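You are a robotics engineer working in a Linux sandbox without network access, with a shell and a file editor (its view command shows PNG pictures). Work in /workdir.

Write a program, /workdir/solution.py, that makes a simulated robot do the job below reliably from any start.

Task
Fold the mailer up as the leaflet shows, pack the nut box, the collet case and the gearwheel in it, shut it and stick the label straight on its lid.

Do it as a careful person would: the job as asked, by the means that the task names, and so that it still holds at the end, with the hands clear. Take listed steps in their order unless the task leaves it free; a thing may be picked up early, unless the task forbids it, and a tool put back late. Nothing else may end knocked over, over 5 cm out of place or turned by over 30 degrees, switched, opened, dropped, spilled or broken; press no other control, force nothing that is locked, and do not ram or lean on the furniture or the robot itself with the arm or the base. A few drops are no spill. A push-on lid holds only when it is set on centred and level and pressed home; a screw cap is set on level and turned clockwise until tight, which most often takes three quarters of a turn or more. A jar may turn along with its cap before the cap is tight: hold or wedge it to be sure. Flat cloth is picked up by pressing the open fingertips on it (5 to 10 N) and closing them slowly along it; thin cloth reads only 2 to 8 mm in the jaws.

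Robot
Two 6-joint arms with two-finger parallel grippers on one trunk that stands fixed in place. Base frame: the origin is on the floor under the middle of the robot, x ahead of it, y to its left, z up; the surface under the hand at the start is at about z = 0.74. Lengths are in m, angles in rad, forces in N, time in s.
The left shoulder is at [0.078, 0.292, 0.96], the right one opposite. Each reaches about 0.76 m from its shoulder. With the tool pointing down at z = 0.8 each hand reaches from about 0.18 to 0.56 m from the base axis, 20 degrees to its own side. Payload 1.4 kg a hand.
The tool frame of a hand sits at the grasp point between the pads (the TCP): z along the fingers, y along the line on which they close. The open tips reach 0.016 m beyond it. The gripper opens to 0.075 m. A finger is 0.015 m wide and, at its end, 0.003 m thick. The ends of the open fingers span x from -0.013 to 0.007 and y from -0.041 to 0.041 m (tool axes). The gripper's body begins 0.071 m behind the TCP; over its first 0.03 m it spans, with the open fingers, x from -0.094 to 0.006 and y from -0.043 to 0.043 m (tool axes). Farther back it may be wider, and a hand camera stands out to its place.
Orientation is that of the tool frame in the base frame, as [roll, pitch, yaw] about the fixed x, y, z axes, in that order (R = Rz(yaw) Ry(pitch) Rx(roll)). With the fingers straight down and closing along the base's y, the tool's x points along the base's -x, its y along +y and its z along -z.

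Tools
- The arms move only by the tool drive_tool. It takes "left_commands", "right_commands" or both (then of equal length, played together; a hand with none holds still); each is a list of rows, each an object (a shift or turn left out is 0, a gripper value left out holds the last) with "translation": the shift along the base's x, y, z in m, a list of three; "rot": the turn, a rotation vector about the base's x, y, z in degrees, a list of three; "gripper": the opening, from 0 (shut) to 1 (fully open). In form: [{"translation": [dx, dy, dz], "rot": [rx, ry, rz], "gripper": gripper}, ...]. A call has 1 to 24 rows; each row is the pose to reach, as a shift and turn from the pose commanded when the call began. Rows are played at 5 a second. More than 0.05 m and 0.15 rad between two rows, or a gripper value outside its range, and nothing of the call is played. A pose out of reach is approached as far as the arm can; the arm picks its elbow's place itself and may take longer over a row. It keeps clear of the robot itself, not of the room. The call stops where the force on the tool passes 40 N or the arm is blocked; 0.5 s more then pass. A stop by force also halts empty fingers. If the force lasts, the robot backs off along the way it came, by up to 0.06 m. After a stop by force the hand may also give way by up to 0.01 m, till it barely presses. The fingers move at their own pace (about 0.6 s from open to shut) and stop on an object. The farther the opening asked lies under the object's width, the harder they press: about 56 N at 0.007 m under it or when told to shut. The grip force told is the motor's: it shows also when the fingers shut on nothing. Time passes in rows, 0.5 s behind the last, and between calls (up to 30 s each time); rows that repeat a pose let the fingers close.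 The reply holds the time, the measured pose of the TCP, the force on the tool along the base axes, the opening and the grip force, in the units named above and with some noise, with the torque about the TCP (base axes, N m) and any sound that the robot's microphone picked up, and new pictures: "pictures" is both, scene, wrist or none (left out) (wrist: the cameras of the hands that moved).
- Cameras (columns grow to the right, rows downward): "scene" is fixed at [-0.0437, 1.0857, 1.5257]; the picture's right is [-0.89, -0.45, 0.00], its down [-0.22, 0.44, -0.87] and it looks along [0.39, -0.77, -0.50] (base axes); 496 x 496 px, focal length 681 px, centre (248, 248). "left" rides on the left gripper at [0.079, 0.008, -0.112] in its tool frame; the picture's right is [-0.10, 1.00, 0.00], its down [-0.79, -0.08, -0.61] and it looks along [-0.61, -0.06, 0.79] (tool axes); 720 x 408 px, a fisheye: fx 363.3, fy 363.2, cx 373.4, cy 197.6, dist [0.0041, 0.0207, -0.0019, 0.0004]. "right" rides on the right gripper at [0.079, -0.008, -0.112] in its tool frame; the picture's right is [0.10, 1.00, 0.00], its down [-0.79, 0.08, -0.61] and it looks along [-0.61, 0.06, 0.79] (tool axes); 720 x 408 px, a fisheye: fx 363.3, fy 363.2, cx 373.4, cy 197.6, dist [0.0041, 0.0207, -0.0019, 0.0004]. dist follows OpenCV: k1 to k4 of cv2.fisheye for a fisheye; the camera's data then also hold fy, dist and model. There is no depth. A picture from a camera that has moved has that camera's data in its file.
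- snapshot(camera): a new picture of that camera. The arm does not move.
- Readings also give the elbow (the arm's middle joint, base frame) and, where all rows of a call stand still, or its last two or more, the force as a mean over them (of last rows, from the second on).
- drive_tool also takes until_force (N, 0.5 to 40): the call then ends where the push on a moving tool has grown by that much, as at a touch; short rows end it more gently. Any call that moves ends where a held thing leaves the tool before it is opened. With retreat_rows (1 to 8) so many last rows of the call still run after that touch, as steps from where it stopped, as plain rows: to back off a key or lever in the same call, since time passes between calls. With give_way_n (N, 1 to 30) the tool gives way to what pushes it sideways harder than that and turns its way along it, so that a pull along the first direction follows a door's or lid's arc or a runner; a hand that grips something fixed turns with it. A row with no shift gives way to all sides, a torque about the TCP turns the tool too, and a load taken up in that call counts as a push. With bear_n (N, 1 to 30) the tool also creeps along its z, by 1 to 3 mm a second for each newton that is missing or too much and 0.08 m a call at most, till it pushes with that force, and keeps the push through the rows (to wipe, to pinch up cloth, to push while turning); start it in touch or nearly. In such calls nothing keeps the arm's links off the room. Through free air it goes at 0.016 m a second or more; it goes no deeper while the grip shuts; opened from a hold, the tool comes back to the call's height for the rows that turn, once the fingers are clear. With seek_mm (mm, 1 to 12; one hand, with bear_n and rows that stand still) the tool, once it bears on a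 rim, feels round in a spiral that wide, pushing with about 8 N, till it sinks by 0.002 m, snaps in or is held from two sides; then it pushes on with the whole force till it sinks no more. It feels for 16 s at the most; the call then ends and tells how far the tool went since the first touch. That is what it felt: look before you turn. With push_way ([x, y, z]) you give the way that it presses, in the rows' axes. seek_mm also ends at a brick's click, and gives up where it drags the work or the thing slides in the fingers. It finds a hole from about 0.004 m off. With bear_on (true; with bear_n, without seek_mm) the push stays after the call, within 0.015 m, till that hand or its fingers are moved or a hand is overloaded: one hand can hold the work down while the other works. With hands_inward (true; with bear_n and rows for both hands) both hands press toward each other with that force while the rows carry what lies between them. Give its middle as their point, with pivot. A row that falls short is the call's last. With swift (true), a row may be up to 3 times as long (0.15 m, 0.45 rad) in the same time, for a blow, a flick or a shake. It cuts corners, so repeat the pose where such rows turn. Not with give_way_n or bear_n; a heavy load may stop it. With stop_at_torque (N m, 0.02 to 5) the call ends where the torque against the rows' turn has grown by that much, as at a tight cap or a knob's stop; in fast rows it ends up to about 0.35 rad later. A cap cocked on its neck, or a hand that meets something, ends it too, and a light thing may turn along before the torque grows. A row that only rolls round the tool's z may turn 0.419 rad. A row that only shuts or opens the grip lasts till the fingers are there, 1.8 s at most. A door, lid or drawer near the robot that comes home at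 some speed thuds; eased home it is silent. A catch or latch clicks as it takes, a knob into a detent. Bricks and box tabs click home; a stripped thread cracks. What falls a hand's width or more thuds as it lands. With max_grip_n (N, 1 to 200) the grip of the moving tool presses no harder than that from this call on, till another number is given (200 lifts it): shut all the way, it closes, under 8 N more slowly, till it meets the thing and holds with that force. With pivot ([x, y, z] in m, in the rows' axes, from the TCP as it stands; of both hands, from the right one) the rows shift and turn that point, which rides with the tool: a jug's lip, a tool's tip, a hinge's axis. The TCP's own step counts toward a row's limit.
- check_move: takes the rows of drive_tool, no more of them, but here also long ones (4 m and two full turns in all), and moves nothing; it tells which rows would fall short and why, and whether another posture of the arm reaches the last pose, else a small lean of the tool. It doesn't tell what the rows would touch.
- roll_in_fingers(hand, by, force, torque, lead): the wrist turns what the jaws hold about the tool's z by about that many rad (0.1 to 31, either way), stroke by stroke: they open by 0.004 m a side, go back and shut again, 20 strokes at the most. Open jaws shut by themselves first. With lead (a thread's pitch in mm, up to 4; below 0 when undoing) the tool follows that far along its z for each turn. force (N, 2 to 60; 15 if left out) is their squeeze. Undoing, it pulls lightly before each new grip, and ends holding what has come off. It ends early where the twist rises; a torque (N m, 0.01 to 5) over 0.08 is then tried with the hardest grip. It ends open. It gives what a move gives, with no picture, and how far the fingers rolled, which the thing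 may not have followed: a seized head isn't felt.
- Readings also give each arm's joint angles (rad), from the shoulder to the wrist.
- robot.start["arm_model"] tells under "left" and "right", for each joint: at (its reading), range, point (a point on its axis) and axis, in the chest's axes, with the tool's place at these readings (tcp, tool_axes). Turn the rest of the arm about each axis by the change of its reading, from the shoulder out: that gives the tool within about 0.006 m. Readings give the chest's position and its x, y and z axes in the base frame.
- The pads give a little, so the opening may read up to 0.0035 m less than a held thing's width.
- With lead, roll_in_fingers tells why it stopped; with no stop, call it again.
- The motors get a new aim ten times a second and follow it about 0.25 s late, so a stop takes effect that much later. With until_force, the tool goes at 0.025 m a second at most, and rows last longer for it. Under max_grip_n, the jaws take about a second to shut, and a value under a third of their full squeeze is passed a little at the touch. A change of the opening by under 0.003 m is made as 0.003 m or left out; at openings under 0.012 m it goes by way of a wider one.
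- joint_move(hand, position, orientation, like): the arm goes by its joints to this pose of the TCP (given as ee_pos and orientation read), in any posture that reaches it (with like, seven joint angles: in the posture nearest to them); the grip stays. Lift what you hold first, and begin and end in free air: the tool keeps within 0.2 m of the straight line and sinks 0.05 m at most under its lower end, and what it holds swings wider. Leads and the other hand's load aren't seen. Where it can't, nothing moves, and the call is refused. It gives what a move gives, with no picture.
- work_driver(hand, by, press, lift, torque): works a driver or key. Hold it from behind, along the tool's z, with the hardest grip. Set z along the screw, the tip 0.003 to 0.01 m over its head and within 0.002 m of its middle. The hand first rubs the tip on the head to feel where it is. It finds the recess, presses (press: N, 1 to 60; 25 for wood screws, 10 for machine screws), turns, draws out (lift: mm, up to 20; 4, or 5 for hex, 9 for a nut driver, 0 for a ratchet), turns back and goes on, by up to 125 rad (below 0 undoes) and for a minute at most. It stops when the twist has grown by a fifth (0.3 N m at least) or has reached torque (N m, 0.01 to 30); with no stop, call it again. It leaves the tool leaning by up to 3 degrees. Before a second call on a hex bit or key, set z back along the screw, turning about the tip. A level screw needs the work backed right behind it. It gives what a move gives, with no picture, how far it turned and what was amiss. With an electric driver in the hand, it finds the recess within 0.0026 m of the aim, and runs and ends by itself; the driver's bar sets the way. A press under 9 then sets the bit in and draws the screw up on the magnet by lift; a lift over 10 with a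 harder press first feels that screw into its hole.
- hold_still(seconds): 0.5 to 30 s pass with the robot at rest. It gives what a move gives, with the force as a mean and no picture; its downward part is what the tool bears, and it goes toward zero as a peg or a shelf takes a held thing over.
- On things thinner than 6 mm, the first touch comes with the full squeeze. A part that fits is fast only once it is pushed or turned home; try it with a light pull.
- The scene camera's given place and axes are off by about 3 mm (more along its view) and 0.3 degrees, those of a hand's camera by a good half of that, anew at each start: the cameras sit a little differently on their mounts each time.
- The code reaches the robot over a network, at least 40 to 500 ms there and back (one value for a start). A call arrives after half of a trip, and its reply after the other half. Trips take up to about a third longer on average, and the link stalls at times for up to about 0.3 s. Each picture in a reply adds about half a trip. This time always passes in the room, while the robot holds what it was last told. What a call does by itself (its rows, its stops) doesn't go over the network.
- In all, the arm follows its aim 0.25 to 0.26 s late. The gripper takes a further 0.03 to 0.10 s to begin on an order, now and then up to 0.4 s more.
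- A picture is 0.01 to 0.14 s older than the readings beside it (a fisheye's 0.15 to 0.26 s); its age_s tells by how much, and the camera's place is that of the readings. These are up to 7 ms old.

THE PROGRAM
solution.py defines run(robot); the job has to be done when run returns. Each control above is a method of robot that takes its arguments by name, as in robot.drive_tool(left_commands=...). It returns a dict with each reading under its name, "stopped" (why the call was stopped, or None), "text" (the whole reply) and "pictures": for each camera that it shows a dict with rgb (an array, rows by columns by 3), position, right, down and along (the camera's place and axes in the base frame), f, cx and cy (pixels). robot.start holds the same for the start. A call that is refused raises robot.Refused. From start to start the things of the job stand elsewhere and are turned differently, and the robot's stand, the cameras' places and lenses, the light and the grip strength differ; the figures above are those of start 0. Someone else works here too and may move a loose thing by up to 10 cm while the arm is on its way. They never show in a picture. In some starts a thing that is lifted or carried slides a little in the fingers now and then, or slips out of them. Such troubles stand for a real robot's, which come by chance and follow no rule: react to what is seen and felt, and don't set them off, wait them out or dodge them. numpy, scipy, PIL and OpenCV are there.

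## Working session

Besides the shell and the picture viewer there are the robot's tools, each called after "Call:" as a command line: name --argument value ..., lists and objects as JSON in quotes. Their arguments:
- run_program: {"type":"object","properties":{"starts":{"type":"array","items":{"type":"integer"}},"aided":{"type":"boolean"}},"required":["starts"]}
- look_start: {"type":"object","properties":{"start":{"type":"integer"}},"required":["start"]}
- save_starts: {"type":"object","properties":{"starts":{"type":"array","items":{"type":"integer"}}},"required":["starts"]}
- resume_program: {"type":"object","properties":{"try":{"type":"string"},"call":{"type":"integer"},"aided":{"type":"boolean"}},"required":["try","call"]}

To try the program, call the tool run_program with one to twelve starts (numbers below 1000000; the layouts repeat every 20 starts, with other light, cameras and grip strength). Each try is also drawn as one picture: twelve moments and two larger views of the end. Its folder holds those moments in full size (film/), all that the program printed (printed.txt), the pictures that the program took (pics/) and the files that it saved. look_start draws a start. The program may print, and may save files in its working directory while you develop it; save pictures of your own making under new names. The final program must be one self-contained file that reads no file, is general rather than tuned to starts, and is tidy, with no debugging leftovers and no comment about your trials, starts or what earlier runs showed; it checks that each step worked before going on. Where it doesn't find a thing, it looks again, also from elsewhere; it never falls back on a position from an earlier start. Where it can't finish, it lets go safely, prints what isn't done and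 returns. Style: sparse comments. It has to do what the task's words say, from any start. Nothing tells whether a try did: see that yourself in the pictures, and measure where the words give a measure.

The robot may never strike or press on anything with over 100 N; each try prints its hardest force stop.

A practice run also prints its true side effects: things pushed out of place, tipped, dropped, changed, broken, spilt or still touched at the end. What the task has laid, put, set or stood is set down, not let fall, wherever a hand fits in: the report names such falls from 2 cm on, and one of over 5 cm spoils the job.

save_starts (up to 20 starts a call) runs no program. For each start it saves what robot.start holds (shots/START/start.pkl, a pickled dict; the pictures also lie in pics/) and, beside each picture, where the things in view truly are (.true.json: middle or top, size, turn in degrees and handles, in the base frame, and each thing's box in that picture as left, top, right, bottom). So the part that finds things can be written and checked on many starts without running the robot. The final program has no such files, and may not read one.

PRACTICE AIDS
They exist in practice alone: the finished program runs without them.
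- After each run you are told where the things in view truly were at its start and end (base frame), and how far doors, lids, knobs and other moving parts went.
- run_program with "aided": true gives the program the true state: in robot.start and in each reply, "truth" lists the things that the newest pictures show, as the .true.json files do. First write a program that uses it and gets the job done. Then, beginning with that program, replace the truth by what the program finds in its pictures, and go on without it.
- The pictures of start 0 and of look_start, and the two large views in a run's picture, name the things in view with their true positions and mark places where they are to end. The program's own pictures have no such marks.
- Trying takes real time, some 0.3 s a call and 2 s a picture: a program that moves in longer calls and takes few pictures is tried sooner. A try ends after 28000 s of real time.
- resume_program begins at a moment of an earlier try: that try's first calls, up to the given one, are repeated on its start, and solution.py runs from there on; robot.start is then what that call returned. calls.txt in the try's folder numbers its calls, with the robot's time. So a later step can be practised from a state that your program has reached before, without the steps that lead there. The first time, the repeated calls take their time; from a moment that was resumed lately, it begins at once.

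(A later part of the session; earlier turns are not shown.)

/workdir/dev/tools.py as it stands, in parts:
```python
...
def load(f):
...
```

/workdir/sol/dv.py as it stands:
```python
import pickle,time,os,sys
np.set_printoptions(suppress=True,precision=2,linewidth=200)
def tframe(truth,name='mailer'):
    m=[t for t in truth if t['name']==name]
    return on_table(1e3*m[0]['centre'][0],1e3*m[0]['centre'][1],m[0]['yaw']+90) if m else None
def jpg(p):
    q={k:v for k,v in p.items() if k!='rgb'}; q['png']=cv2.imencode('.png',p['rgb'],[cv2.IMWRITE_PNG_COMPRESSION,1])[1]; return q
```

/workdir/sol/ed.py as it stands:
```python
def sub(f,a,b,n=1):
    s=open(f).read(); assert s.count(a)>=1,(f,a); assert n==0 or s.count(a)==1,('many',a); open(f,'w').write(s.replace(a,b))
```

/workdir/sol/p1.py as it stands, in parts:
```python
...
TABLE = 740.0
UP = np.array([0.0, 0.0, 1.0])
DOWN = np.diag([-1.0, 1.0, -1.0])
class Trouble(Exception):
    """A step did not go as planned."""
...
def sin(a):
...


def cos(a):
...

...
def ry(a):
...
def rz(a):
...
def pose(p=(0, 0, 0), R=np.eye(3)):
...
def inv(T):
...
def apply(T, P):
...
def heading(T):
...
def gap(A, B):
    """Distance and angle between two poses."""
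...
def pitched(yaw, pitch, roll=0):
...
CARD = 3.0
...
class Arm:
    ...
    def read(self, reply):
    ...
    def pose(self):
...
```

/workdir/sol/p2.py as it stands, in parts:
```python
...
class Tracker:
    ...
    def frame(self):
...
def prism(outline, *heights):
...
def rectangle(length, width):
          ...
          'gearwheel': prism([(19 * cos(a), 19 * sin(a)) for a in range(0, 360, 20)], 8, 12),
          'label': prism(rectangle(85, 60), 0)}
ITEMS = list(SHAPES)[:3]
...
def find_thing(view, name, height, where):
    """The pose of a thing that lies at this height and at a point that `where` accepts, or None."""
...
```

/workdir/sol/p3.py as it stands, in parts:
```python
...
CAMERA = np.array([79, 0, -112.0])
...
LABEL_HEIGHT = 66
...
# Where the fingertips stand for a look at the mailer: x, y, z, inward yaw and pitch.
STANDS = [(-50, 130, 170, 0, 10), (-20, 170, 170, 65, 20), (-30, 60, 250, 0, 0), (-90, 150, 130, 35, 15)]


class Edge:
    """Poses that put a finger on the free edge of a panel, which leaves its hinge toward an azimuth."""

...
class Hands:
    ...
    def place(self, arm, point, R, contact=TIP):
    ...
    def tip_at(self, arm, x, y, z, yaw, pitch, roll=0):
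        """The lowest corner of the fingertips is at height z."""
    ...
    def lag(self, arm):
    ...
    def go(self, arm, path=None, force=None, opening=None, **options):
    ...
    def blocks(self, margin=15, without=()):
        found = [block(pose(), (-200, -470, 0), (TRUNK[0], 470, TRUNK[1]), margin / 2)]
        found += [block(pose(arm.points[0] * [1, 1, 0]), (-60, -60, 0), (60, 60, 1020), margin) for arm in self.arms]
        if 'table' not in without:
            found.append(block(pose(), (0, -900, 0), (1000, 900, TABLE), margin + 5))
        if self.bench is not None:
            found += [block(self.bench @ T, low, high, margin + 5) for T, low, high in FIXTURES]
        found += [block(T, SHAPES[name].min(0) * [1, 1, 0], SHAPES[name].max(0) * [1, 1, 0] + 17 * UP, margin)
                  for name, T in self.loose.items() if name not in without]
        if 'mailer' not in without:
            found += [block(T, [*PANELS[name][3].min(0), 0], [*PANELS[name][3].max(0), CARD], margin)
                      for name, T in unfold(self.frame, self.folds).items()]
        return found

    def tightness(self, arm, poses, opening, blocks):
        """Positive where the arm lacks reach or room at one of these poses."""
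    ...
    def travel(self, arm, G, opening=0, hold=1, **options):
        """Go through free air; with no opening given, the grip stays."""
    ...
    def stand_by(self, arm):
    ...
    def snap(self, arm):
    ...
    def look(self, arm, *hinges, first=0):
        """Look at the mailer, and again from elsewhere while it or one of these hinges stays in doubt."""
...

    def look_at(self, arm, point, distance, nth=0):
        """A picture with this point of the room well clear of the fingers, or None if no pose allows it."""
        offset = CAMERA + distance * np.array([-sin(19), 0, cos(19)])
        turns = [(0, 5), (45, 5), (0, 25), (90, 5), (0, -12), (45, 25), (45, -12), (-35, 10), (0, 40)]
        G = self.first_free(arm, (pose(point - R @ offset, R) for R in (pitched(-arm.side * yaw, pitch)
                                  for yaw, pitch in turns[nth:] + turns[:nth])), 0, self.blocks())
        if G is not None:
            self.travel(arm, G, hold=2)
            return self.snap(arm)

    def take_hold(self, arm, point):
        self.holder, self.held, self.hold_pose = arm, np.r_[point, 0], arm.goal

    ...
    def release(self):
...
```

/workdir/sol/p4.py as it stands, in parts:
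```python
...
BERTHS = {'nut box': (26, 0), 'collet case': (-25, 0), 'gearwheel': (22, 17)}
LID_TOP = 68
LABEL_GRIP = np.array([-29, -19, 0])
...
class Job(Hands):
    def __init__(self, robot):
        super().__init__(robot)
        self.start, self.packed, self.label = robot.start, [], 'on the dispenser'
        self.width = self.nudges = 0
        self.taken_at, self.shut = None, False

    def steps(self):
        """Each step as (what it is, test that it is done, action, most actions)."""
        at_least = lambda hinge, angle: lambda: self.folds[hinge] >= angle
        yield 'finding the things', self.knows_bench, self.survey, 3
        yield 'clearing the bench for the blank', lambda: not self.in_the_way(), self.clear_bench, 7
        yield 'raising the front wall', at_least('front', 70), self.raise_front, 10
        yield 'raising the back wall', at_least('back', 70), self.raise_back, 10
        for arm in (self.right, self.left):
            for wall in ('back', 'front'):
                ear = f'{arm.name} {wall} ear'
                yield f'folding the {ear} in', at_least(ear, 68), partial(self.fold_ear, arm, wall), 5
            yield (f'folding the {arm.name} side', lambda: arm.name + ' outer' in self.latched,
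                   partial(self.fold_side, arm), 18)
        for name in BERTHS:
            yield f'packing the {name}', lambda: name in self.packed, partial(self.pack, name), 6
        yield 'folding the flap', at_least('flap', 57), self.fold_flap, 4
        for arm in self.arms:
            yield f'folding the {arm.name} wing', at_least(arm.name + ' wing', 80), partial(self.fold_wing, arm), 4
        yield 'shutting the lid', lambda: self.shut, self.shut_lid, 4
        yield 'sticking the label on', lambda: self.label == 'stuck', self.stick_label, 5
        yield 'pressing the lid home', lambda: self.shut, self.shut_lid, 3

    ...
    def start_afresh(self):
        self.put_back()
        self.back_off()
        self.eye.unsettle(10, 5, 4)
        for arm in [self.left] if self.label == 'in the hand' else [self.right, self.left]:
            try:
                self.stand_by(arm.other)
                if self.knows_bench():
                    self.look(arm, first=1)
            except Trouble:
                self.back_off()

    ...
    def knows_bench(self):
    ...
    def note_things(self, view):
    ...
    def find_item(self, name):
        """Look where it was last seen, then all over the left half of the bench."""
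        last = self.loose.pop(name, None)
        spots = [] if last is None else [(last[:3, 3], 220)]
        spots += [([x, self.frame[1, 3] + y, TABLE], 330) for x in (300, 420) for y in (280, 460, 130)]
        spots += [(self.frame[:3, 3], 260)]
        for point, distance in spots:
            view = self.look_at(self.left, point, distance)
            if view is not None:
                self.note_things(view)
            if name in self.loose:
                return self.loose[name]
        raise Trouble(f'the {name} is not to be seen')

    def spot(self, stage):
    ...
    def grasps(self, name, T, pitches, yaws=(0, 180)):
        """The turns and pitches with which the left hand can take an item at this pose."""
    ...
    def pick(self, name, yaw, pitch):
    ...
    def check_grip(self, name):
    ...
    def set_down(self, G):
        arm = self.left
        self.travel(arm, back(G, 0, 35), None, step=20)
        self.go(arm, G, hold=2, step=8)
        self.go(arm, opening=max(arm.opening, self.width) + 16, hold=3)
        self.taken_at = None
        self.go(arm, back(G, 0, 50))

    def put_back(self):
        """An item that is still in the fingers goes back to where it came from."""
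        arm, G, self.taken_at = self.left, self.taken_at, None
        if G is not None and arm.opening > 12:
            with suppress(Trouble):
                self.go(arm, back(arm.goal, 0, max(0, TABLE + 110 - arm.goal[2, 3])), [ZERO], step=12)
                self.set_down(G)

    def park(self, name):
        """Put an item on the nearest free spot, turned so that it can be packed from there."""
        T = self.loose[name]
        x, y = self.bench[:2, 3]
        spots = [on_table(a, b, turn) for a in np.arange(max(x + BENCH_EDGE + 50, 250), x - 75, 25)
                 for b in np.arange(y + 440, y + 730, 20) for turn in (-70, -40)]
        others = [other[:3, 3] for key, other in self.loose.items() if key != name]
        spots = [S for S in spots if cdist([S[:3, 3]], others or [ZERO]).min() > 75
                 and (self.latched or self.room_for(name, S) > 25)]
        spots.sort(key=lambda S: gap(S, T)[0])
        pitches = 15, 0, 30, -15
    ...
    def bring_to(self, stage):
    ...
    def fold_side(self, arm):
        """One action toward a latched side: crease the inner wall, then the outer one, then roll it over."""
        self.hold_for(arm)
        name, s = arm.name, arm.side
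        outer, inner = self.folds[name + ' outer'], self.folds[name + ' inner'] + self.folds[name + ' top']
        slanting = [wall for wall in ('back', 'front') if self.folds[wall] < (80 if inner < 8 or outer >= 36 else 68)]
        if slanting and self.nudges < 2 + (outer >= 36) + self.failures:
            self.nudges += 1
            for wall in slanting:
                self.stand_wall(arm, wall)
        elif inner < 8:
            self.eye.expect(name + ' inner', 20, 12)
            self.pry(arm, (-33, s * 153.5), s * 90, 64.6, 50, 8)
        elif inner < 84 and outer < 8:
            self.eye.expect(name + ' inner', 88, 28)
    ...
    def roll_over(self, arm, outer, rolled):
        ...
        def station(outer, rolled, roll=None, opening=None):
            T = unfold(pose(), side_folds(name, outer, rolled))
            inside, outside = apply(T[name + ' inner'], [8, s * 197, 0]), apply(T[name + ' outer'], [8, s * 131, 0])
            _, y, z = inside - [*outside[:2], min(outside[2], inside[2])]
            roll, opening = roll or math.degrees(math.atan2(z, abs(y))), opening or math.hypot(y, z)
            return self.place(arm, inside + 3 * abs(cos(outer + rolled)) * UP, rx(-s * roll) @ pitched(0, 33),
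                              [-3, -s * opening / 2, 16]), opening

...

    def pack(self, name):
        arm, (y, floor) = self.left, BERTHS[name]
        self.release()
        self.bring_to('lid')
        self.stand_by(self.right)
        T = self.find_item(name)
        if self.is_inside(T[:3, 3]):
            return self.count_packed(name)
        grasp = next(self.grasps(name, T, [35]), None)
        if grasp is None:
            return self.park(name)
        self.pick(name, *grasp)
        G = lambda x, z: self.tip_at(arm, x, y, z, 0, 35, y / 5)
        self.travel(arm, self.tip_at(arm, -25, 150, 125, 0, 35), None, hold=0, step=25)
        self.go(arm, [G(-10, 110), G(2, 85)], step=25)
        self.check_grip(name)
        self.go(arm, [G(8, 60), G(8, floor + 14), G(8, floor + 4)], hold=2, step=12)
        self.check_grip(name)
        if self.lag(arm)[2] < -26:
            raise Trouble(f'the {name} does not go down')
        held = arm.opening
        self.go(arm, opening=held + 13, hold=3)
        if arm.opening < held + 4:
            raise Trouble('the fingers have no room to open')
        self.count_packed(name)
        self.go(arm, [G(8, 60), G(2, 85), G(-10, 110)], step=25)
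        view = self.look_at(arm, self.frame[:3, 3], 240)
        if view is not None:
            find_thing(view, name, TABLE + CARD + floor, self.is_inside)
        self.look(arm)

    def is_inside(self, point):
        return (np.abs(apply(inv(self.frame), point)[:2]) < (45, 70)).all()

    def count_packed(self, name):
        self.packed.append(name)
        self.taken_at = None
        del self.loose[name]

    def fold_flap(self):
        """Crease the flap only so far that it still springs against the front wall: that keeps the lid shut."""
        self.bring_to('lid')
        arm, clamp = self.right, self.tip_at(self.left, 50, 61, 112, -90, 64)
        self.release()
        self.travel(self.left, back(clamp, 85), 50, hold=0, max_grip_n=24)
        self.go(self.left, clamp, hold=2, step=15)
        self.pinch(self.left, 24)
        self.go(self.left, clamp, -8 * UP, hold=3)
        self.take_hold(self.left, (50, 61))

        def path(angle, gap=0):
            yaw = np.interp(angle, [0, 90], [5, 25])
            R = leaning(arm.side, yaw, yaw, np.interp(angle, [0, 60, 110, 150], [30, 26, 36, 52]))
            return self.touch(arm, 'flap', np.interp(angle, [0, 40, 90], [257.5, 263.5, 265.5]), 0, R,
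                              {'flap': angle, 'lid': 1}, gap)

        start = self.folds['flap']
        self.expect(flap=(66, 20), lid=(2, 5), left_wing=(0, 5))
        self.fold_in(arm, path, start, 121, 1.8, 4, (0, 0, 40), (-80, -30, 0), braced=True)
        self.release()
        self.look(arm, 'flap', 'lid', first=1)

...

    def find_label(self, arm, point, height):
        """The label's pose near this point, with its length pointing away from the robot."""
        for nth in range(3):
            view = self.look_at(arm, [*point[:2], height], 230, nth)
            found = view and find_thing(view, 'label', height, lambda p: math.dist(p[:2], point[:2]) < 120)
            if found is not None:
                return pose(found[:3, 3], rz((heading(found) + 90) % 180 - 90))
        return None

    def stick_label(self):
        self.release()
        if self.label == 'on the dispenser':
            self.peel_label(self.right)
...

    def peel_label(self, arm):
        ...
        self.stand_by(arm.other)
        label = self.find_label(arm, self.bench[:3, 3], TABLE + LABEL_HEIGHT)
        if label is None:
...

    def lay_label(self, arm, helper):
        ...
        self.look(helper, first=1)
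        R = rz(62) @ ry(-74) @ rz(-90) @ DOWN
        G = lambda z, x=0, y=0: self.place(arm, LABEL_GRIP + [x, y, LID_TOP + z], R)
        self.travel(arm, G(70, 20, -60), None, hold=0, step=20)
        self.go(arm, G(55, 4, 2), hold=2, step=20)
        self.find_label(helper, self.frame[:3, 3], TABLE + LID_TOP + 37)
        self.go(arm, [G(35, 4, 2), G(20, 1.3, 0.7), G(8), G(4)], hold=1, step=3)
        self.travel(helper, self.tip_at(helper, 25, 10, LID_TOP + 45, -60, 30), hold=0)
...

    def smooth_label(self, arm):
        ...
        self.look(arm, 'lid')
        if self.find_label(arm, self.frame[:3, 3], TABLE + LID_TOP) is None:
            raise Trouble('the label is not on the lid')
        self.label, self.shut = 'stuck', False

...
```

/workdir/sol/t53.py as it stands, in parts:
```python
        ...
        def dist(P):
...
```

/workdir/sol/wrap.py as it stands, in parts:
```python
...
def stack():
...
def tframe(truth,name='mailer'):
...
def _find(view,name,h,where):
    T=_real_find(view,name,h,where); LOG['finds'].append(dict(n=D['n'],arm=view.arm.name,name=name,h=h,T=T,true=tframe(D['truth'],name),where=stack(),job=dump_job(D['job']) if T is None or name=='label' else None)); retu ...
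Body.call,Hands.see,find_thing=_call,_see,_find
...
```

```bash
cd /workdir/sol; export OMP_NUM_THREADS=1 OPENBLAS_NUM_THREADS=1; mkdir -p old/b; cp p?.py old/b/; sed -n 1,30p p1.py; cat > e3.py <<'E'
from ed import sub
a=open('p3.py').read(); i=a.index('    def look_at('); k=a.index('    def take_hold(')
open('p3.py','w').write(a[:i]+'''    def views_of(self, arm, point, distance, turns=VIEW_TURNS):
        """Pictures with this point of the room well clear of the fingers, from one free pose after another."""
        offset = CAMERA + distance * np.array([-sin(19), 0, cos(19)])
        for yaw, pitch in turns:
            R = pitched(-arm.side * yaw, pitch)
            G = pose(point - R @ offset, R)
            if self.tightness(arm, [G], 0, self.blocks()) <= 0:
                self.travel(arm, G, hold=2)
                yield self.snap(arm)

    def search(self, views, name, height, where):
        """The thing's pose from the first of up to three views that shows it, or None."""
        finds = (find_thing(view, name, height, where) for view in islice(views, 3))
        return next((T for T in finds if T is not None), None)

'''+a[k:])
sub('p3.py','''(-90, 150, 130, 35, 15)]
''','''(-90, 150, 130, 35, 15)]
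# Inward yaw and pitch for a look at a point; from the side, neither the front wall nor a droop foreshortens things.
VIEW_TURNS = [(0, 5), (45, 5), (0, 25), (90, 5), (0, -12), (45, 25), (45, -12), (-35, 10), (0, 40)]
SIDE_TURNS = [(90, 5), (90, 15), (75, 20), (90, 25), (75, 32), (45, 25), (0, 15), (0, 25)]
''')
sub('p2.py',"""'label': prism(rectangle(85, 60), 0)}""","""'label': prism(rectangle(85, 60), 0), 'drooping label': prism(rectangle(85, 60), 0) @ ry(24).T}""")
sub('p4.py','''            view = self.look_at(self.left, point, distance)
            if view is not None:
                self.note_things(view)
            if name in self.loose:
                return self.loose[name]
        raise Trouble(f'the {name} is not to be seen')
''','''            for view in islice(self.views_of(self.left, point, distance), 1):
                self.note_things(view)
            if name in self.loose:
                return self.loose[name]
        raise NotSeen(f'the {name} is not to be seen')
''')
sub('p4.py','''        T = self.find_item(name)
        if self.is_inside(T[:3, 3]):
            return self.count_packed(name)
        grasp =''','''        if self.failures and self.lies_inside(name):
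            return self.count_packed(name)
        T = self.find_item(name)
        grasp =''')
a=open('p4.py').read(); i=a.index("        self.count_packed(name)\n        self.go(arm, [G(8, 60), G(2, 85)"); k=a.index('    def fold_flap(')
open('p4.py','w').write(a[:i]+'''        self.taken_at = None
        self.go(arm, [G(8, 60), G(2, 85), G(-10, 110)], step=25)
        if not self.lies_inside(name):
            with suppress(NotSeen):  # let go in the box and nowhere on the bench: it is only hidden
                if not self.is_inside(self.find_item(name)[:3, 3]):
                    raise Trouble(f'the {name} is not in the box')
        self.count_packed(name)
        self.look(arm)

    def lies_inside(self, name):
        views = self.views_of(self.left, apply(self.frame, [-25, 0, 10]), 260, SIDE_TURNS)
        return self.search(views, name, TABLE + CARD + BERTHS[name][1], self.is_inside) is not None

    def is_inside(self, point):
        return (np.abs(apply(inv(self.frame), point)[:2]) < (45, 70)).all()

    def count_packed(self, name):
        self.packed.append(name)
        self.loose.pop(name, None)

'''+a[k:])
a=open('p4.py').read(); i=a.index("    def find_label("); k=a.index('    def stick_label(')
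open('p4.py','w').write(a[:i]+'''    def find_label(self, arm, frame, height, name='label', turns=VIEW_TURNS):
        """The label's pose at this height over a frame, with its length pointing away from the robot."""
        point = apply(frame, height * UP)
        found = self.search(self.views_of(arm, point, 230, turns), name, point[2], lambda p: math.dist(p, point) < 120)
        return None if found is None else pose(found[:3, 3], rz((heading(found) + 90) % 180 - 90))

'''+a[k:])
sub('p4.py',"self.find_label(arm, self.bench[:3, 3], TABLE + LABEL_HEIGHT)","self.find_label(arm, self.bench, LABEL_HEIGHT)")
sub('p4.py','''        R = rz(62) @ ry(-74) @ rz(-90) @ DOWN
        G = lambda z, x=0, y=0: self.place(arm, LABEL_GRIP + [x, y, LID_TOP + z], R)
''','''        R, mend = rz(64) @ ry(-74) @ rz(-90) @ DOWN, pose()
        G = lambda z, x=0, y=0: mend @ self.place(arm, LABEL_GRIP + [x + 1, y - 1, LID_TOP + z], R)
''')
sub('p4.py','''        self.find_label(helper, self.frame[:3, 3], TABLE + LID_TOP + 37)
''','''        label = self.find_label(helper, self.frame, LID_TOP + 41, 'drooping label', SIDE_TURNS)
        if label is None:
            if self.find_label(arm, self.bench, LABEL_HEIGHT) is not None:
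                self.label = 'on the dispenser'
            raise Trouble('the label is not in the fingers')
        off = inv(self.frame) @ label
        off, noise = np.array([off[0, 3] - 3, off[1, 3], heading(off) - 1]), np.array([4, 8, 4])
        x, y, turn = off - np.clip(off, -noise, noise)
        mend = self.frame @ inv(pose([x, y, 0], rz(turn))) @ inv(self.frame)
''')
sub('p4.py','''        if self.find_label(arm, self.frame[:3, 3], TABLE + LID_TOP) is None:
            raise Trouble('the label is not on the lid')
''','''        label = self.find_label(arm, self.frame, LID_TOP)
        if label is None or gap(label, self.frame)[1] > 15:
            raise Trouble('the label does not lie straight on the lid')
''')
sub('p4.py','''            roll, opening = roll or math.degrees(math.atan2(z, abs(y))), opening or math.hypot(y, z)
''','''            roll, opening = roll or max(math.degrees(math.atan2(z, abs(y))), least), opening or math.hypot(y, z)
''')
sub('p4.py','''        name, s = arm.name, arm.side

        def station''','''        name, s = arm.name, arm.side
        least = 5 if self.latched else 0  # leans the wrist away from the one that holds the other side

        def station''')
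E
python3 e3.py; grep -n "class Trouble" -A3 p1.py; grep -n "^def gap" -A3 p1.py; grep -n "def search" p*.py
```

```text
"""Fold the mailer, pack it, shut it and label it.

Lengths are in mm, forces in N, joint angles in rad and all other angles in degrees.
The mailer's frame lies under the middle of its base: x toward the lid, y to the left, z up.
"""
import math
import re
from contextlib import suppress
from functools import partial
from itertools import chain

import cv2
import numpy as np
from scipy.spatial.distance import cdist
from scipy.spatial.transform import Rotation

TABLE = 740.0
UP = np.array([0.0, 0.0, 1.0])
DOWN = np.diag([-1.0, 1.0, -1.0])


class Trouble(Exception):
    """A step did not go as planned."""


# ---------------------------------------------------------------- geometry

def sin(a):
    return math.sin(math.radians(a))

22:class Trouble(Exception):
23-    """A step did not go as planned."""
24-
25-
78:def gap(A, B):
79-    """Distance and angle between two poses."""
80-    return np.linalg.norm(B[:3, 3] - A[:3, 3]), math.degrees(np.linalg.norm(logr(B[:3, :3] @ A[:3, :3].T)))
81-
p2.py:234:    def search(self, views, wide):
p3.py:170:    def search(self, views, name, height, where):
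```

```bash
cd /workdir/sol; export OMP_NUM_THREADS=1 OPENBLAS_NUM_THREADS=1; cat > e4.py <<'E'
from ed import sub
sub('p1.py','from itertools import chain','from itertools import chain, islice')
sub('p3.py','def search(self, views, name, height, where):','def first_find(self, views, name, height, where):')
sub('p4.py','found = self.search(self.views_of(','found = self.first_find(self.views_of(')
sub('p4.py','''        raise NotSeen(f'the {name} is not to be seen')
''','''        return None
''')
sub('p4.py','''        self.find_item(name)
        self.park(name)
''','''        if self.find_item(name) is not None:
            self.park(name)
''')
sub('p4.py','''                if self.knows_bench():
                    self.look(arm, first=1)''','''                if self.bench is not None:
                    self.look(arm, first=1)''')
sub('p4.py',"self.taken_at, self.shut = None, False","self.taken_at, self.last_put, self.shut = None, None, False")
sub('p4.py',"partial(self.pack, name), 6","partial(self.pack, name), 8")
a=open('p4.py').read(); i=a.index("    def pack("); k=a.index('    def fold_flap(')
open('p4.py','w').write(a[:i]+'''    def pack(self, name):
        """Put the item in, or make sure that it is in. One that was let go in the box may be hidden there."""
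        self.release()
        self.bring_to('lid')
        self.stand_by(self.right)
        inside = (self.last_put == name or self.failures) and self.is_seen_inside(name)
        T = None if inside else self.find_item(name)
        if inside or (self.last_put == name if T is None else self.is_inside(T[:3, 3])):
            self.packed.append(name)
            self.loose.pop(name, None)
        elif T is None:
            raise Trouble(f'the {name} is not to be seen')
        elif (grasp := next(self.grasps(name, T, [35]), None)) is None:
            self.park(name)
        else:
            self.pick(name, *grasp)
            self.put_in(name)

    def put_in(self, name):
        arm, (y, floor) = self.left, BERTHS[name]
        G = lambda x, z: self.tip_at(arm, x, y, z, 0, 35, y / 5)
        self.travel(arm, self.tip_at(arm, -25, 150, 125, 0, 35), None, hold=0, step=25)
        self.go(arm, [G(-10, 110), G(2, 85)], step=25)
        self.check_grip(name)
        self.go(arm, [G(8, 60), G(8, floor + 14), G(8, floor + 4)], hold=2, step=12)
        self.check_grip(name)
        if self.lag(arm)[2] < -26:
            raise Trouble(f'the {name} does not go down')
        held = arm.opening
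        self.go(arm, opening=held + 13, hold=3)
        if arm.opening < held + 4:
            raise Trouble('the fingers have no room to open')
        self.taken_at, self.last_put = None, name
        self.go(arm, [G(8, 60), G(2, 85), G(-10, 110)], step=25)
        self.look(arm)

    def is_seen_inside(self, name):
        views = self.views_of(self.left, apply(self.frame, [-25, 0, 10]), 260, SIDE_TURNS)
        return self.first_find(views, name, TABLE + CARD + BERTHS[name][1], self.is_inside) is not None

    def is_inside(self, point):
        return (np.abs(apply(inv(self.frame), point)[:2]) < (45, 70)).all()

'''+a[k:])
E
python3 e4.py; python3 --version; cat dry.py | head -60
```

```text
Python 3.13.15
import sys,json,pickle,inspect,time,traceback
exec(''.join(open(f'/workdir/sol/p{i}.py').read() for i in(1,2,3,4))+open('/workdir/sol/dv.py').read())
import os; ONLY=os.environ.get('ONLY','')
C={}; exec(open('/workdir/dev/tools.py').read(),C); Cvx=C['Cvx']; _box=C['_box']
def m(T): T=T.copy(); T[:3,3]/=1e3; return T
LOCAL={}
def cloud(T,op):
    k=round(op/5)*5
    if k not in LOCAL: P=C['cloud'](C['pieces'](np.eye(4),k/1e3)); LOCAL[k]=P[::2]
    return apply(m(T),LOCAL[k])
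def dry(s,verbose=False):
    st=pickle.load(open(f'/workdir/shots/{s}/start.pkl','rb'))
    TR={t['name']:t for c in('scene','left','right') for t in json.load(open(f'/workdir/shots/{s}/pics/000_{c}.true.json'))['things']}
    class R: start=st; Refused=KeyError
    job=Job(R); b=job.body; lx,ly=TR['label']['centre'][:2]
    world={n:on_table(*1e3*np.array(TR[n]['centre'][:2]),TR[n]['yaw']) for n in ITEMS}; S=dict(t=0,carry=None,calls=0,peeled=False); worst={}
    env=[e for e in C['envs'](lx,ly) if e.name!='table']+[Cvx('wall',_box((1e3*lx+180,1e3*lx+400),(-900,900),(0,1600)),1)]
    def where():
        names=[]; f=sys._getframe()
        while f.f_code.co_name!='dry': names.append(f.f_code.co_name); f=f.f_back
        keep=[n for n in names[::-1] if n not in('achieve','go','move','play','note','where','command_for','<lambda>','both','call','follow','overfold')]
        return '.'.join(keep[:1]+keep[1:][-2:])
    def note(key,v,lim):
        if v<lim:
            k=(where(),key); worst[k]=min(worst.get(k,99),v)
    real=Arm.command_for; rec=[]
    def command_for(arm,G,q,f):
        try: c,q=real(arm,G,q,f)
        except Trouble: q,miss=arm.ik(G,q); c=G; note(arm.name[0]+' REACH',-miss,0)
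        rec.append((arm,arm.fk(q),c,q,G)); return c,q
    def play(rows,options):
        S['t']+=0.2*len(rows)+0.8*math.ceil(len(rows)/24); S['calls']+=math.ceil(len(rows)/24); last={}; lastc={}; b.clicks+='latch' in where()
        for a in rows[-1]:
            o=rows[-1][a][1]
            if o is not None:
                w=where(); was=a.opening; a.opening=o
                if o==0 and 'pinch' in w: a.opening=2.5
                if o==0 and w.endswith('pick'):
                    S['carry']=n=min(world,key=lambda n:gap(world[n],a.goal)[0]); S['grip']=inv(a.goal)@world.pop(n); a.opening=jaws(n,sys._getframe(3).f_locals['yaw'])[0]-1
                elif S['carry'] and a.side>0 and o>was:
                    T=a.goal@S['grip']; 
                    if 'park' in w: S['parks']=S.get('parks','')+w[0]
                    if 'park' in w: world[S['carry']]=on_table(*T[:2,3],heading(T))
                    S['carry']=None
        for a,G,c,q,G0 in rec:
            if a in last and max(gap(lastc[a],c))<3: continue
            last[a]=G; P=cloud(G,a.opening); n=a.name[0]
            for e in env:
                if e.name=='slab': note(n+' slab',1e3*e.d(cloud(c,a.opening)).min(),3)
                elif not(e.name=='label' and 'stick_label' in where()): note(n+' '+e.name,1e3*e.d(P).min(),12)
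            for k,T in world.items():
                if not where().endswith('pick') and not where().endswith('park'):
                    Q=np.abs(apply(inv(T),P*1e3))-[*SHAPES[k].max(0)[:2],17]; note(n+' item',Q.max(1).min(),9)
            note(n+' table',P[:,2].min()*1e3-740,-5)
            O=a.other; To=last.get(O,O.goal)
            if gap(To,G)[0]<330: note(n+' hand',1e3*C['dist'](C['pieces'](m(To),O.opening/1e3),P[::2])[0],6)
            lastc[a]=c; Co=lastc.get(O,O.command)
            if gap(Co,c)[0]<330: note(n+' CMD',1e3*C['dist'](C['pieces'](m(Co),O.opening/1e3),cloud(c,a.opening)[::2])[0],14)
            sl=np.minimum(q-a.limits[:,0],a.limits[:,1]-q); note(n+f' dev{sl.argmin()}',-gap(G0,G)[1],-5)
            a.q=q
```

```bash
cd /workdir/sol; export OMP_NUM_THREADS=1 OPENBLAS_NUM_THREADS=1; sed -n '61,$p' dry.py | cut -c1-260
```

```text
        for a in rows[-1]:
            a.q=[e for e in rec if e[0] is a][-1][3]
        for a in rows[-1]: a.reading=a.fk(a.q); a.command=rows[-1][a][0]
        rec.clear()
    def call(tool,**k):
        S['t']+=k.get('seconds',0)+0.4; S['calls']+=1
        if 'latch' in where(): b.clicks+=1
    route=b.route
    def tolerant(arm,G,op,blocks):
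        try: p,e=route(arm,G,op,blocks)
        except Trouble: note(arm.name[0]+' GOAL',-arm.posture(G)[1],0); return [G],0
        note(arm.name[0]+' excess',-e,-6); return p,0
    b.route=tolerant
    class V:
        def __init__(s,arm): s.arm=arm
    def see(view,flat=False):
        if job.eye.doubt[0,0]>1e4: job.eye.expect_at(tframe(list(TR.values())),1,1)
        for h in HINGES: job.eye.expect(h,90 if h in job.latched else job.eye.folds[h],1)
        if job.eye.folds['lid']==80: job.eye.expect('lid',90,1)
        job.frame,job.folds=job.eye.frame,job.eye.folds; return True
    def find(view,name,h,where):
        if name=='label': return pose([1e3*lx,1e3*ly,806]) if h==806 else job.frame@pose([0,0,68])
        return world.get(name)
    globals()['find_thing']=find; Arm.command_for=command_for; b.play=play; b.call=call; job.see=see; job.snap=lambda a:(call('snap'),V(a))[1]; job.eye.check_mount=lambda v:0
    def afresh():
        e=sys.exc_info(); print('  TROUBLE',e[1],[f.name for f in traceback.extract_tb(e[2])][1:]); rec.clear(); raise StopIteration
    job.start_afresh=afresh; t=time.process_time(); o=''
    for what,done,action,most in job.steps():
        try: job.achieve(done,action,most)
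        except StopIteration: break
        o+=f' {S["t"]:.0f}'
        if os.environ.get('STOP','~') in what: break
    Arm.command_for=real
    if verbose: return job
    print(s,S.get('parks',''),f'lx {lx} calls {S["calls"]} t',o.split()[-1],end='; ',flush=True); return worst
if __name__=='__main__':
    A={}
    import multiprocessing as mp
    L=list(map(int,sys.argv[1:]))
    for s,W in zip(L,mp.Pool(2).map(dry,L,1)):
        for k,v in W.items(): A.setdefault(k,[]).append(f'{s}:{v:.0f}')
    for k in sorted(A):
      if re.search(ONLY,' '.join(k)): print(*k,' '.join(A[k]))
```

```bash
cd /workdir/sol; export OMP_NUM_THREADS=1 OPENBLAS_NUM_THREADS=1; python3 - <<'E'
from ed import sub
sub('dry.py',"        if name=='label': return","        if name=='drooping label': return job.frame@pose([3,0,109])\n        if name in ITEMS and name not in world and name==job.last_put: return job.frame\n        if name=='label': return")
sub('wrap.py',"true=tframe(D['truth'],name)","true=tframe(D['truth'],name.split('drooping ')[-1])")
sub('wrap.py',"if T is None or name=='label' else None","if T is None or 'label' in name or 'inside' in ''.join(stack()) else None")
E
ONLY='pack|label|roll_over' timeout 560 python3 dry.py 2 17 6 13
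```

```text
17 cc lx 0.46 calls 692 t 1928; 2 ccp lx 0.46 calls 723 t 2003; 6 c lx 0.61 calls 644 t 1798; 13  lx 0.56 calls 649 t 1793; fold_side.pry r label 2:9 17:9
fold_side.swing r label 2:10 17:10
pack.bring_to.hold_front r dev5 2:-6
pack.park.set_down l item 2:9
pack.put_in l dev2 2:-7
raise_front.bring_to.slide r label 2:11
stick_label.peel_label.travel r dev3 13:-5
stick_label.smooth_label.press_lid l dev2 2:-6
```

```bash
cd /workdir/sol; ./mk TMAX=3600 FIX=0
```

```text
(no output)
```

Call:
run_program --starts '[40,41,42,45,47,48,50,53,54,56,57,59]' --aided true

```text
start 40: the program ran to its end; ended at 1847 s after 728 calls; force stops 0; side effects: none; picture: runs/122_start40/film.png
truly, at the start (base frame, m): mailer middle [0.42, -0.067, 0.741], turned -92.0 degrees; nut box middle [0.378, 0.254, 0.748], turned 179.0 degrees; mailer inside top [0.424, -0.067, 0.743], turned -92.0 degrees; collet case middle [0.407, 0.375, 0.748], turned -47.0 degrees; gearwheel middle [0.479, 0.252, 0.748], turned -157.0 degrees; label middle [0.61, -0.28, 0.806], turned -90.0 degrees; mailer front wall middle [0.337, -0.063, 0.741], turned to 0.0 degrees (shut 90.0, open 0.0); mailer right front ear middle [0.334, -0.166, 0.741], turned to -0.0 degrees (shut 90.0, open 0.0); mailer right outer wall middle [0.416, -0.182, 0.741], turned to -0.0 degrees (shut 90.0, open 0.0); mailer left front ear middle [0.342, 0.039, 0.741], turned to -0.0 degrees (shut 90.0, open 0.0); mailer right wall top middle [0.415, -0.218, 0.741], turned to -0.0 degrees (shut 90.0, open 0.0); mailer right inner wall middle [0.413, -0.253, 0.741], turned to -0.0 degrees (shut 90.0, open 0.0); mailer left outer wall middle [0.425, 0.049, 0.741], turned to -0.0 degrees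 (shut 90.0, open 0.0); mailer back wall middle [0.504, -0.07, 0.741], turned to -0.0 degrees (shut 90.0, open 0.0); mailer right back ear middle [0.499, -0.172, 0.741], turned to 0.0 degrees (shut 90.0, open 0.0); mailer left inner wall middle [0.427, 0.12, 0.741], turned to -0.0 degrees (shut 90.0, open 0.0)
truly, at the end (base frame, m): label middle [0.392, -0.041, 0.806], turned -86.0 degrees; mailer left wall top middle [0.39, 0.035, 0.807], turned to 82.3 degrees (shut 90.0, open 0.0); mailer right wall top middle [0.392, -0.125, 0.807], turned to 89.1 degrees (shut 90.0, open 0.0); mailer left outer wall middle [0.39, 0.039, 0.774], turned to 89.6 degrees (shut 90.0, open 0.0); mailer right outer wall middle [0.392, -0.129, 0.774], turned to 89.6 degrees (shut 90.0, open 0.0); mailer left inner wall middle [0.39, 0.031, 0.776], turned to 97.0 degrees (shut 90.0, open 0.0); mailer left lid wing middle [0.392, 0.025, 0.78], turned to 95.1 degrees (shut 90.0, open 0.0); mailer right lid wing middle [0.394, -0.116, 0.78], turned to 91.4 degrees (shut 90.0, open 0.0); mailer right inner wall middle [0.392, -0.121, 0.775], turned to 90.3 degrees (shut 90.0, open 0.0); mailer lid middle [0.391, -0.045, 0.804], turned to 91.5 degrees (shut 90.0, open 0.0); mailer front wall middle [0.339, -0.046, 0.774], turned to 89.2 degrees (shut 90.0, open 0.0); mailer tuck flap middle [0.342, -0.046, 0.773], turned to 88.1 degrees (shut 90.0, open 0.0); red gear guard middle [0.39, -0.584, 0.765], turned -90.0 degrees; motor module middle [0.29, -0.581, 0.766], turned -90.0 degrees; mailer back wall middle [0.442, -0.044, 0.774], turned to 91.2 degrees (shut 90.0, open 0.0); leaflet middle [0.632, 0.309, 0.873], turned -88.0 degrees
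truly, parts that move: mailer front wall turns from 90 (shut) to 0 (open) degrees: 0 at the start, 0 to 143 on the way, 89.2 at the end; mailer right front ear turns from 90 (shut) to 0 (open) degrees: -0 at the start, -18.3 to 134.4 on the way, 89.4 at the end; mailer right outer wall turns from 90 (shut) to 0 (open) degrees: -0 at the start, -0 to 90.4 on the way, 89.6 at the end; mailer left front ear turns from 90 (shut) to 0 (open) degrees: -0 at the start, -18.2 to 140.6 on the way, 89.4 at the end; mailer right wall top turns from 90 (shut) to 0 (open) degrees: -0 at the start, -0 to 91.5 on the way, 89.1 at the end; mailer right inner wall turns from 90 (shut) to 0 (open) degrees: -0 at the start, -0 to 154.3 on the way, 90.3 at the end; mailer left outer wall turns from 90 (shut) to 0 (open) degrees: -0 at the start, -0 to 90.4 on the way, 89.6 at the end; mailer back wall turns from 90 (shut) to 0 (open) degrees: -0 at the start, -0 to 144.8 on the way, 91.2 at the end
finished t1847 troubles 1

start 41: the program ran to its end; ended at 1875 s after 746 calls; force stops 0; side effects: none; picture: runs/122_start41/film.png
truly, at the start (base frame, m): mailer middle [0.35, -0.121, 0.741], turned -98.0 degrees; nut box middle [0.367, 0.202, 0.748], turned -23.0 degrees; mailer inside top [0.354, -0.122, 0.743], turned -98.0 degrees; collet case middle [0.317, 0.357, 0.748], turned 49.0 degrees; gearwheel middle [0.278, 0.154, 0.748], turned -135.0 degrees; label middle [0.51, -0.33, 0.806], turned -90.0 degrees; mailer right outer wall middle [0.334, -0.236, 0.741], turned to -0.0 degrees (shut 90.0, open 0.0); mailer right back ear middle [0.418, -0.234, 0.741], turned to 0.0 degrees (shut 90.0, open 0.0); mailer right wall top middle [0.329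, -0.272, 0.741], turned to -0.0 degrees (shut 90.0, open 0.0); mailer back wall middle [0.434, -0.133, 0.741], turned to -0.0 degrees (shut 90.0, open 0.0); mailer right front ear middle [0.254, -0.211, 0.741], turned to -0.0 degrees (shut 90.0, open 0.0); mailer front wall middle [0.267, -0.11, 0.741], turned to 0.0 degrees (shut 90.0, open 0.0); mailer left inner wall middle [0.376, 0.064, 0.741], turned to -0.0 degrees (shut 90.0, open 0.0); mailer right inner wall middle [0.324, -0.306, 0.741], turned to -0.0 degrees (shut 90.0, open 0.0); mailer left wall top middle [0.371, 0.029, 0.741], turned to -0.0 degrees (shut 90.0, open 0.0); mailer left front ear middle [0.283, -0.008, 0.741], turned to -0.0 degrees (shut 90.0, open 0.0)
truly, at the end (base frame, m): label middle [0.386, -0.127, 0.806], turned -83.0 degrees; mailer left wall top middle [0.385, -0.049, 0.807], turned to 89.3 degrees (shut 90.0, open 0.0); mailer right wall top middle [0.389, -0.21, 0.807], turned to 89.2 degrees (shut 90.0, open 0.0); mailer left outer wall middle [0.385, -0.046, 0.774], turned to 89.6 degrees (shut 90.0, open 0.0); mailer right outer wall middle [0.389, -0.213, 0.774], turned to 89.6 degrees (shut 90.0, open 0.0); mailer left lid wing middle [0.387, -0.057, 0.78], turned to 89.3 degrees (shut 90.0, open 0.0); mailer left inner wall middle [0.386, -0.053, 0.775], turned to 90.1 degrees (shut 90.0, open 0.0); mailer right lid wing middle [0.391, -0.202, 0.78], turned to 89.2 degrees (shut 90.0, open 0.0); mailer right inner wall middle [0.389, -0.206, 0.775], turned to 90.1 degrees (shut 90.0, open 0.0); red gear guard middle [0.29, -0.635, 0.765], turned -90.0 degrees; mailer lid middle [0.388, -0.129, 0.804], turned to 91.5 degrees (shut 90.0, open 0.0); leaflet middle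 [0.589, 0.254, 0.873], turned -92.0 degrees; mailer front wall middle [0.335, -0.131, 0.774], turned to 89.2 degrees (shut 90.0, open 0.0); mailer tuck flap middle [0.338, -0.131, 0.773], turned to 88.1 degrees (shut 90.0, open 0.0); motor module middle [0.19, -0.631, 0.766], turned -90.0 degrees; mailer back wall middle [0.438, -0.128, 0.774], turned to 91.2 degrees (shut 90.0, open 0.0)
truly, parts that move: mailer right outer wall turns from 90 (shut) to 0 (open) degrees: -0 at the start, -0 to 90.4 on the way, 89.6 at the end; mailer right back ear turns from 90 (shut) to 0 (open) degrees: 0 at the start, -20.1 to 142 on the way, 89.4 at the end; mailer right wall top turns from 90 (shut) to 0 (open) degrees: -0 at the start, -0 to 91.8 on the way, 89.2 at the end; mailer back wall turns from 90 (shut) to 0 (open) degrees: -0 at the start, -0 to 145.2 on the way, 91.2 at the end; mailer right front ear turns from 90 (shut) to 0 (open) degrees: -0 at the start, -18.3 to 137.5 on the way, 89.4 at the end; mailer front wall turns from 90 (shut) to 0 (open) degrees: 0 at the start, 0 to 143 on the way, 89.2 at the end; mailer left inner wall turns from 90 (shut) to 0 (open) degrees: -0 at the start, -0 to 154.5 on the way, 90.1 at the end; mailer right inner wall turns from 90 (shut) to 0 (open) degrees: -0 at the start, -0 to 154.2 on the way, 90.1 at the end
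finished t1875 troubles 0

start 42: the program ran to its end; ended at 2210 s after 835 calls; force stops 0; side effects: none; picture: runs/122_start42/film.png
truly, at the start (base frame, m): mailer middle [0.296, -0.203, 0.741], turned -60.0 degrees; nut box middle [0.288, 0.187, 0.748], turned -130.0 degrees; mailer inside top [0.299, -0.201, 0.743], turned -60.0 degrees; collet case middle [0.292, 0.31, 0.748], turned -179.0 degrees; gearwheel middle [0.255, 0.098, 0.748], turned 174.0 degrees; label middle [0.46, -0.38, 0.806], turned -90.0 degrees; mailer back wall middle [0.368, -0.161, 0.741], turned to -0.0 degrees (shut 90.0, open 0.0); mailer right back ear middle [0.418, -0.25, 0.741], turned to 0.0 degrees (shut 90.0, open 0.0); mailer right outer wall middle [0.354, -0.303, 0.741], turned to -0.0 degrees (shut 90.0, open 0.0); mailer left inner wall middle [0.202, -0.042, 0.741], turned to -0.0 degrees (shut 90.0, open 0.0); mailer front wall middle [0.223, -0.245, 0.741], turned to 0.0 degrees (shut 90.0, open 0.0); mailer left back ear middle [0.315, -0.073, 0.741], turned to 0.0 degrees (shut 90.0, open 0.0); mailer right wall top middle [0.372, -0.334, 0.741], turned to -0.0 degrees (shut 90.0, open 0.0); mailer left wall top middle [0.219, -0.072, 0.741], turned to -0.0 degrees (shut 90.0, open 0.0); mailer right front ear middle [0.276, -0.333, 0.741], turned to -0.0 degrees (shut 90.0, open 0.0); mailer lid middle [0.439, -0.119, 0.741], turned to -0.0 degrees (shut 90.0, open 0.0)
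truly, at the end (base frame, m): mailer middle [0.395, -0.216, 0.741], turned -89.0 degrees; label middle [0.397, -0.217, 0.806], turned -89.0 degrees; mailer left wall top middle [0.393, -0.136, 0.807], turned to 89.0 degrees (shut 90.0, open 0.0); mailer right wall top middle [0.396, -0.296, 0.807], turned to 88.9 degrees (shut 90.0, open 0.0); mailer left front ear middle [0.364, -0.136, 0.773], turned to 89.4 degrees (shut 90.0, open 0.0); mailer left outer wall middle [0.393, -0.132, 0.774], turned to 89.6 degrees (shut 90.0, open 0.0); mailer right outer wall middle [0.396, -0.299, 0.774], turned to 89.6 degrees (shut 90.0, open 0.0); mailer left inner wall middle [0.393, -0.139, 0.775], turned to 90.4 degrees (shut 90.0, open 0.0); mailer left lid wing middle [0.395, -0.145, 0.78], turned to 92.6 degrees (shut 90.0, open 0.0); mailer right lid wing middle [0.398, -0.288, 0.78], turned to 89.1 degrees (shut 90.0, open 0.0); red gear guard middle [0.24, -0.685, 0.765], turned -90.0 degrees; mailer right inner wall middle [0.396, -0.292, 0.775], turned to 90.4 degrees (shut 90.0, open 0.0); leaflet middle [0.52, 0.256, 0.873], turned -91.0 degrees; mailer lid middle [0.395, -0.216, 0.804], turned to 91.5 degrees (shut 90.0, open 0.0); mailer front wall middle [0.343, -0.217, 0.774], turned to 89.2 degrees (shut 90.0, open 0.0); spindle gear middle [0.35, -0.743, 0.767], turned 0.0 degrees
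truly, parts that move: mailer back wall turns from 90 (shut) to 0 (open) degrees: -0 at the start, -0 to 143.1 on the way, 91.2 at the end; mailer right back ear turns from 90 (shut) to 0 (open) degrees: 0 at the start, -14.3 to 144.1 on the way, 89.4 at the end; mailer right outer wall turns from 90 (shut) to 0 (open) degrees: -0 at the start, -0 to 90.4 on the way, 89.6 at the end; mailer left inner wall turns from 90 (shut) to 0 (open) degrees: -0 at the start, -0 to 154.3 on the way, 90.4 at the end; mailer front wall turns from 90 (shut) to 0 (open) degrees: 0 at the start, 0 to 144.2 on the way, 89.2 at the end; mailer left back ear turns from 90 (shut) to 0 (open) degrees: 0 at the start, -14.3 to 147.4 on the way, 89.4 at the end; mailer right wall top turns from 90 (shut) to 0 (open) degrees: -0 at the start, -0 to 91.4 on the way, 88.9 at the end; mailer left wall top turns from 90 (shut) to 0 (open) degrees: -0 at the start, -0.1 to 90 on the way, 89 at the end
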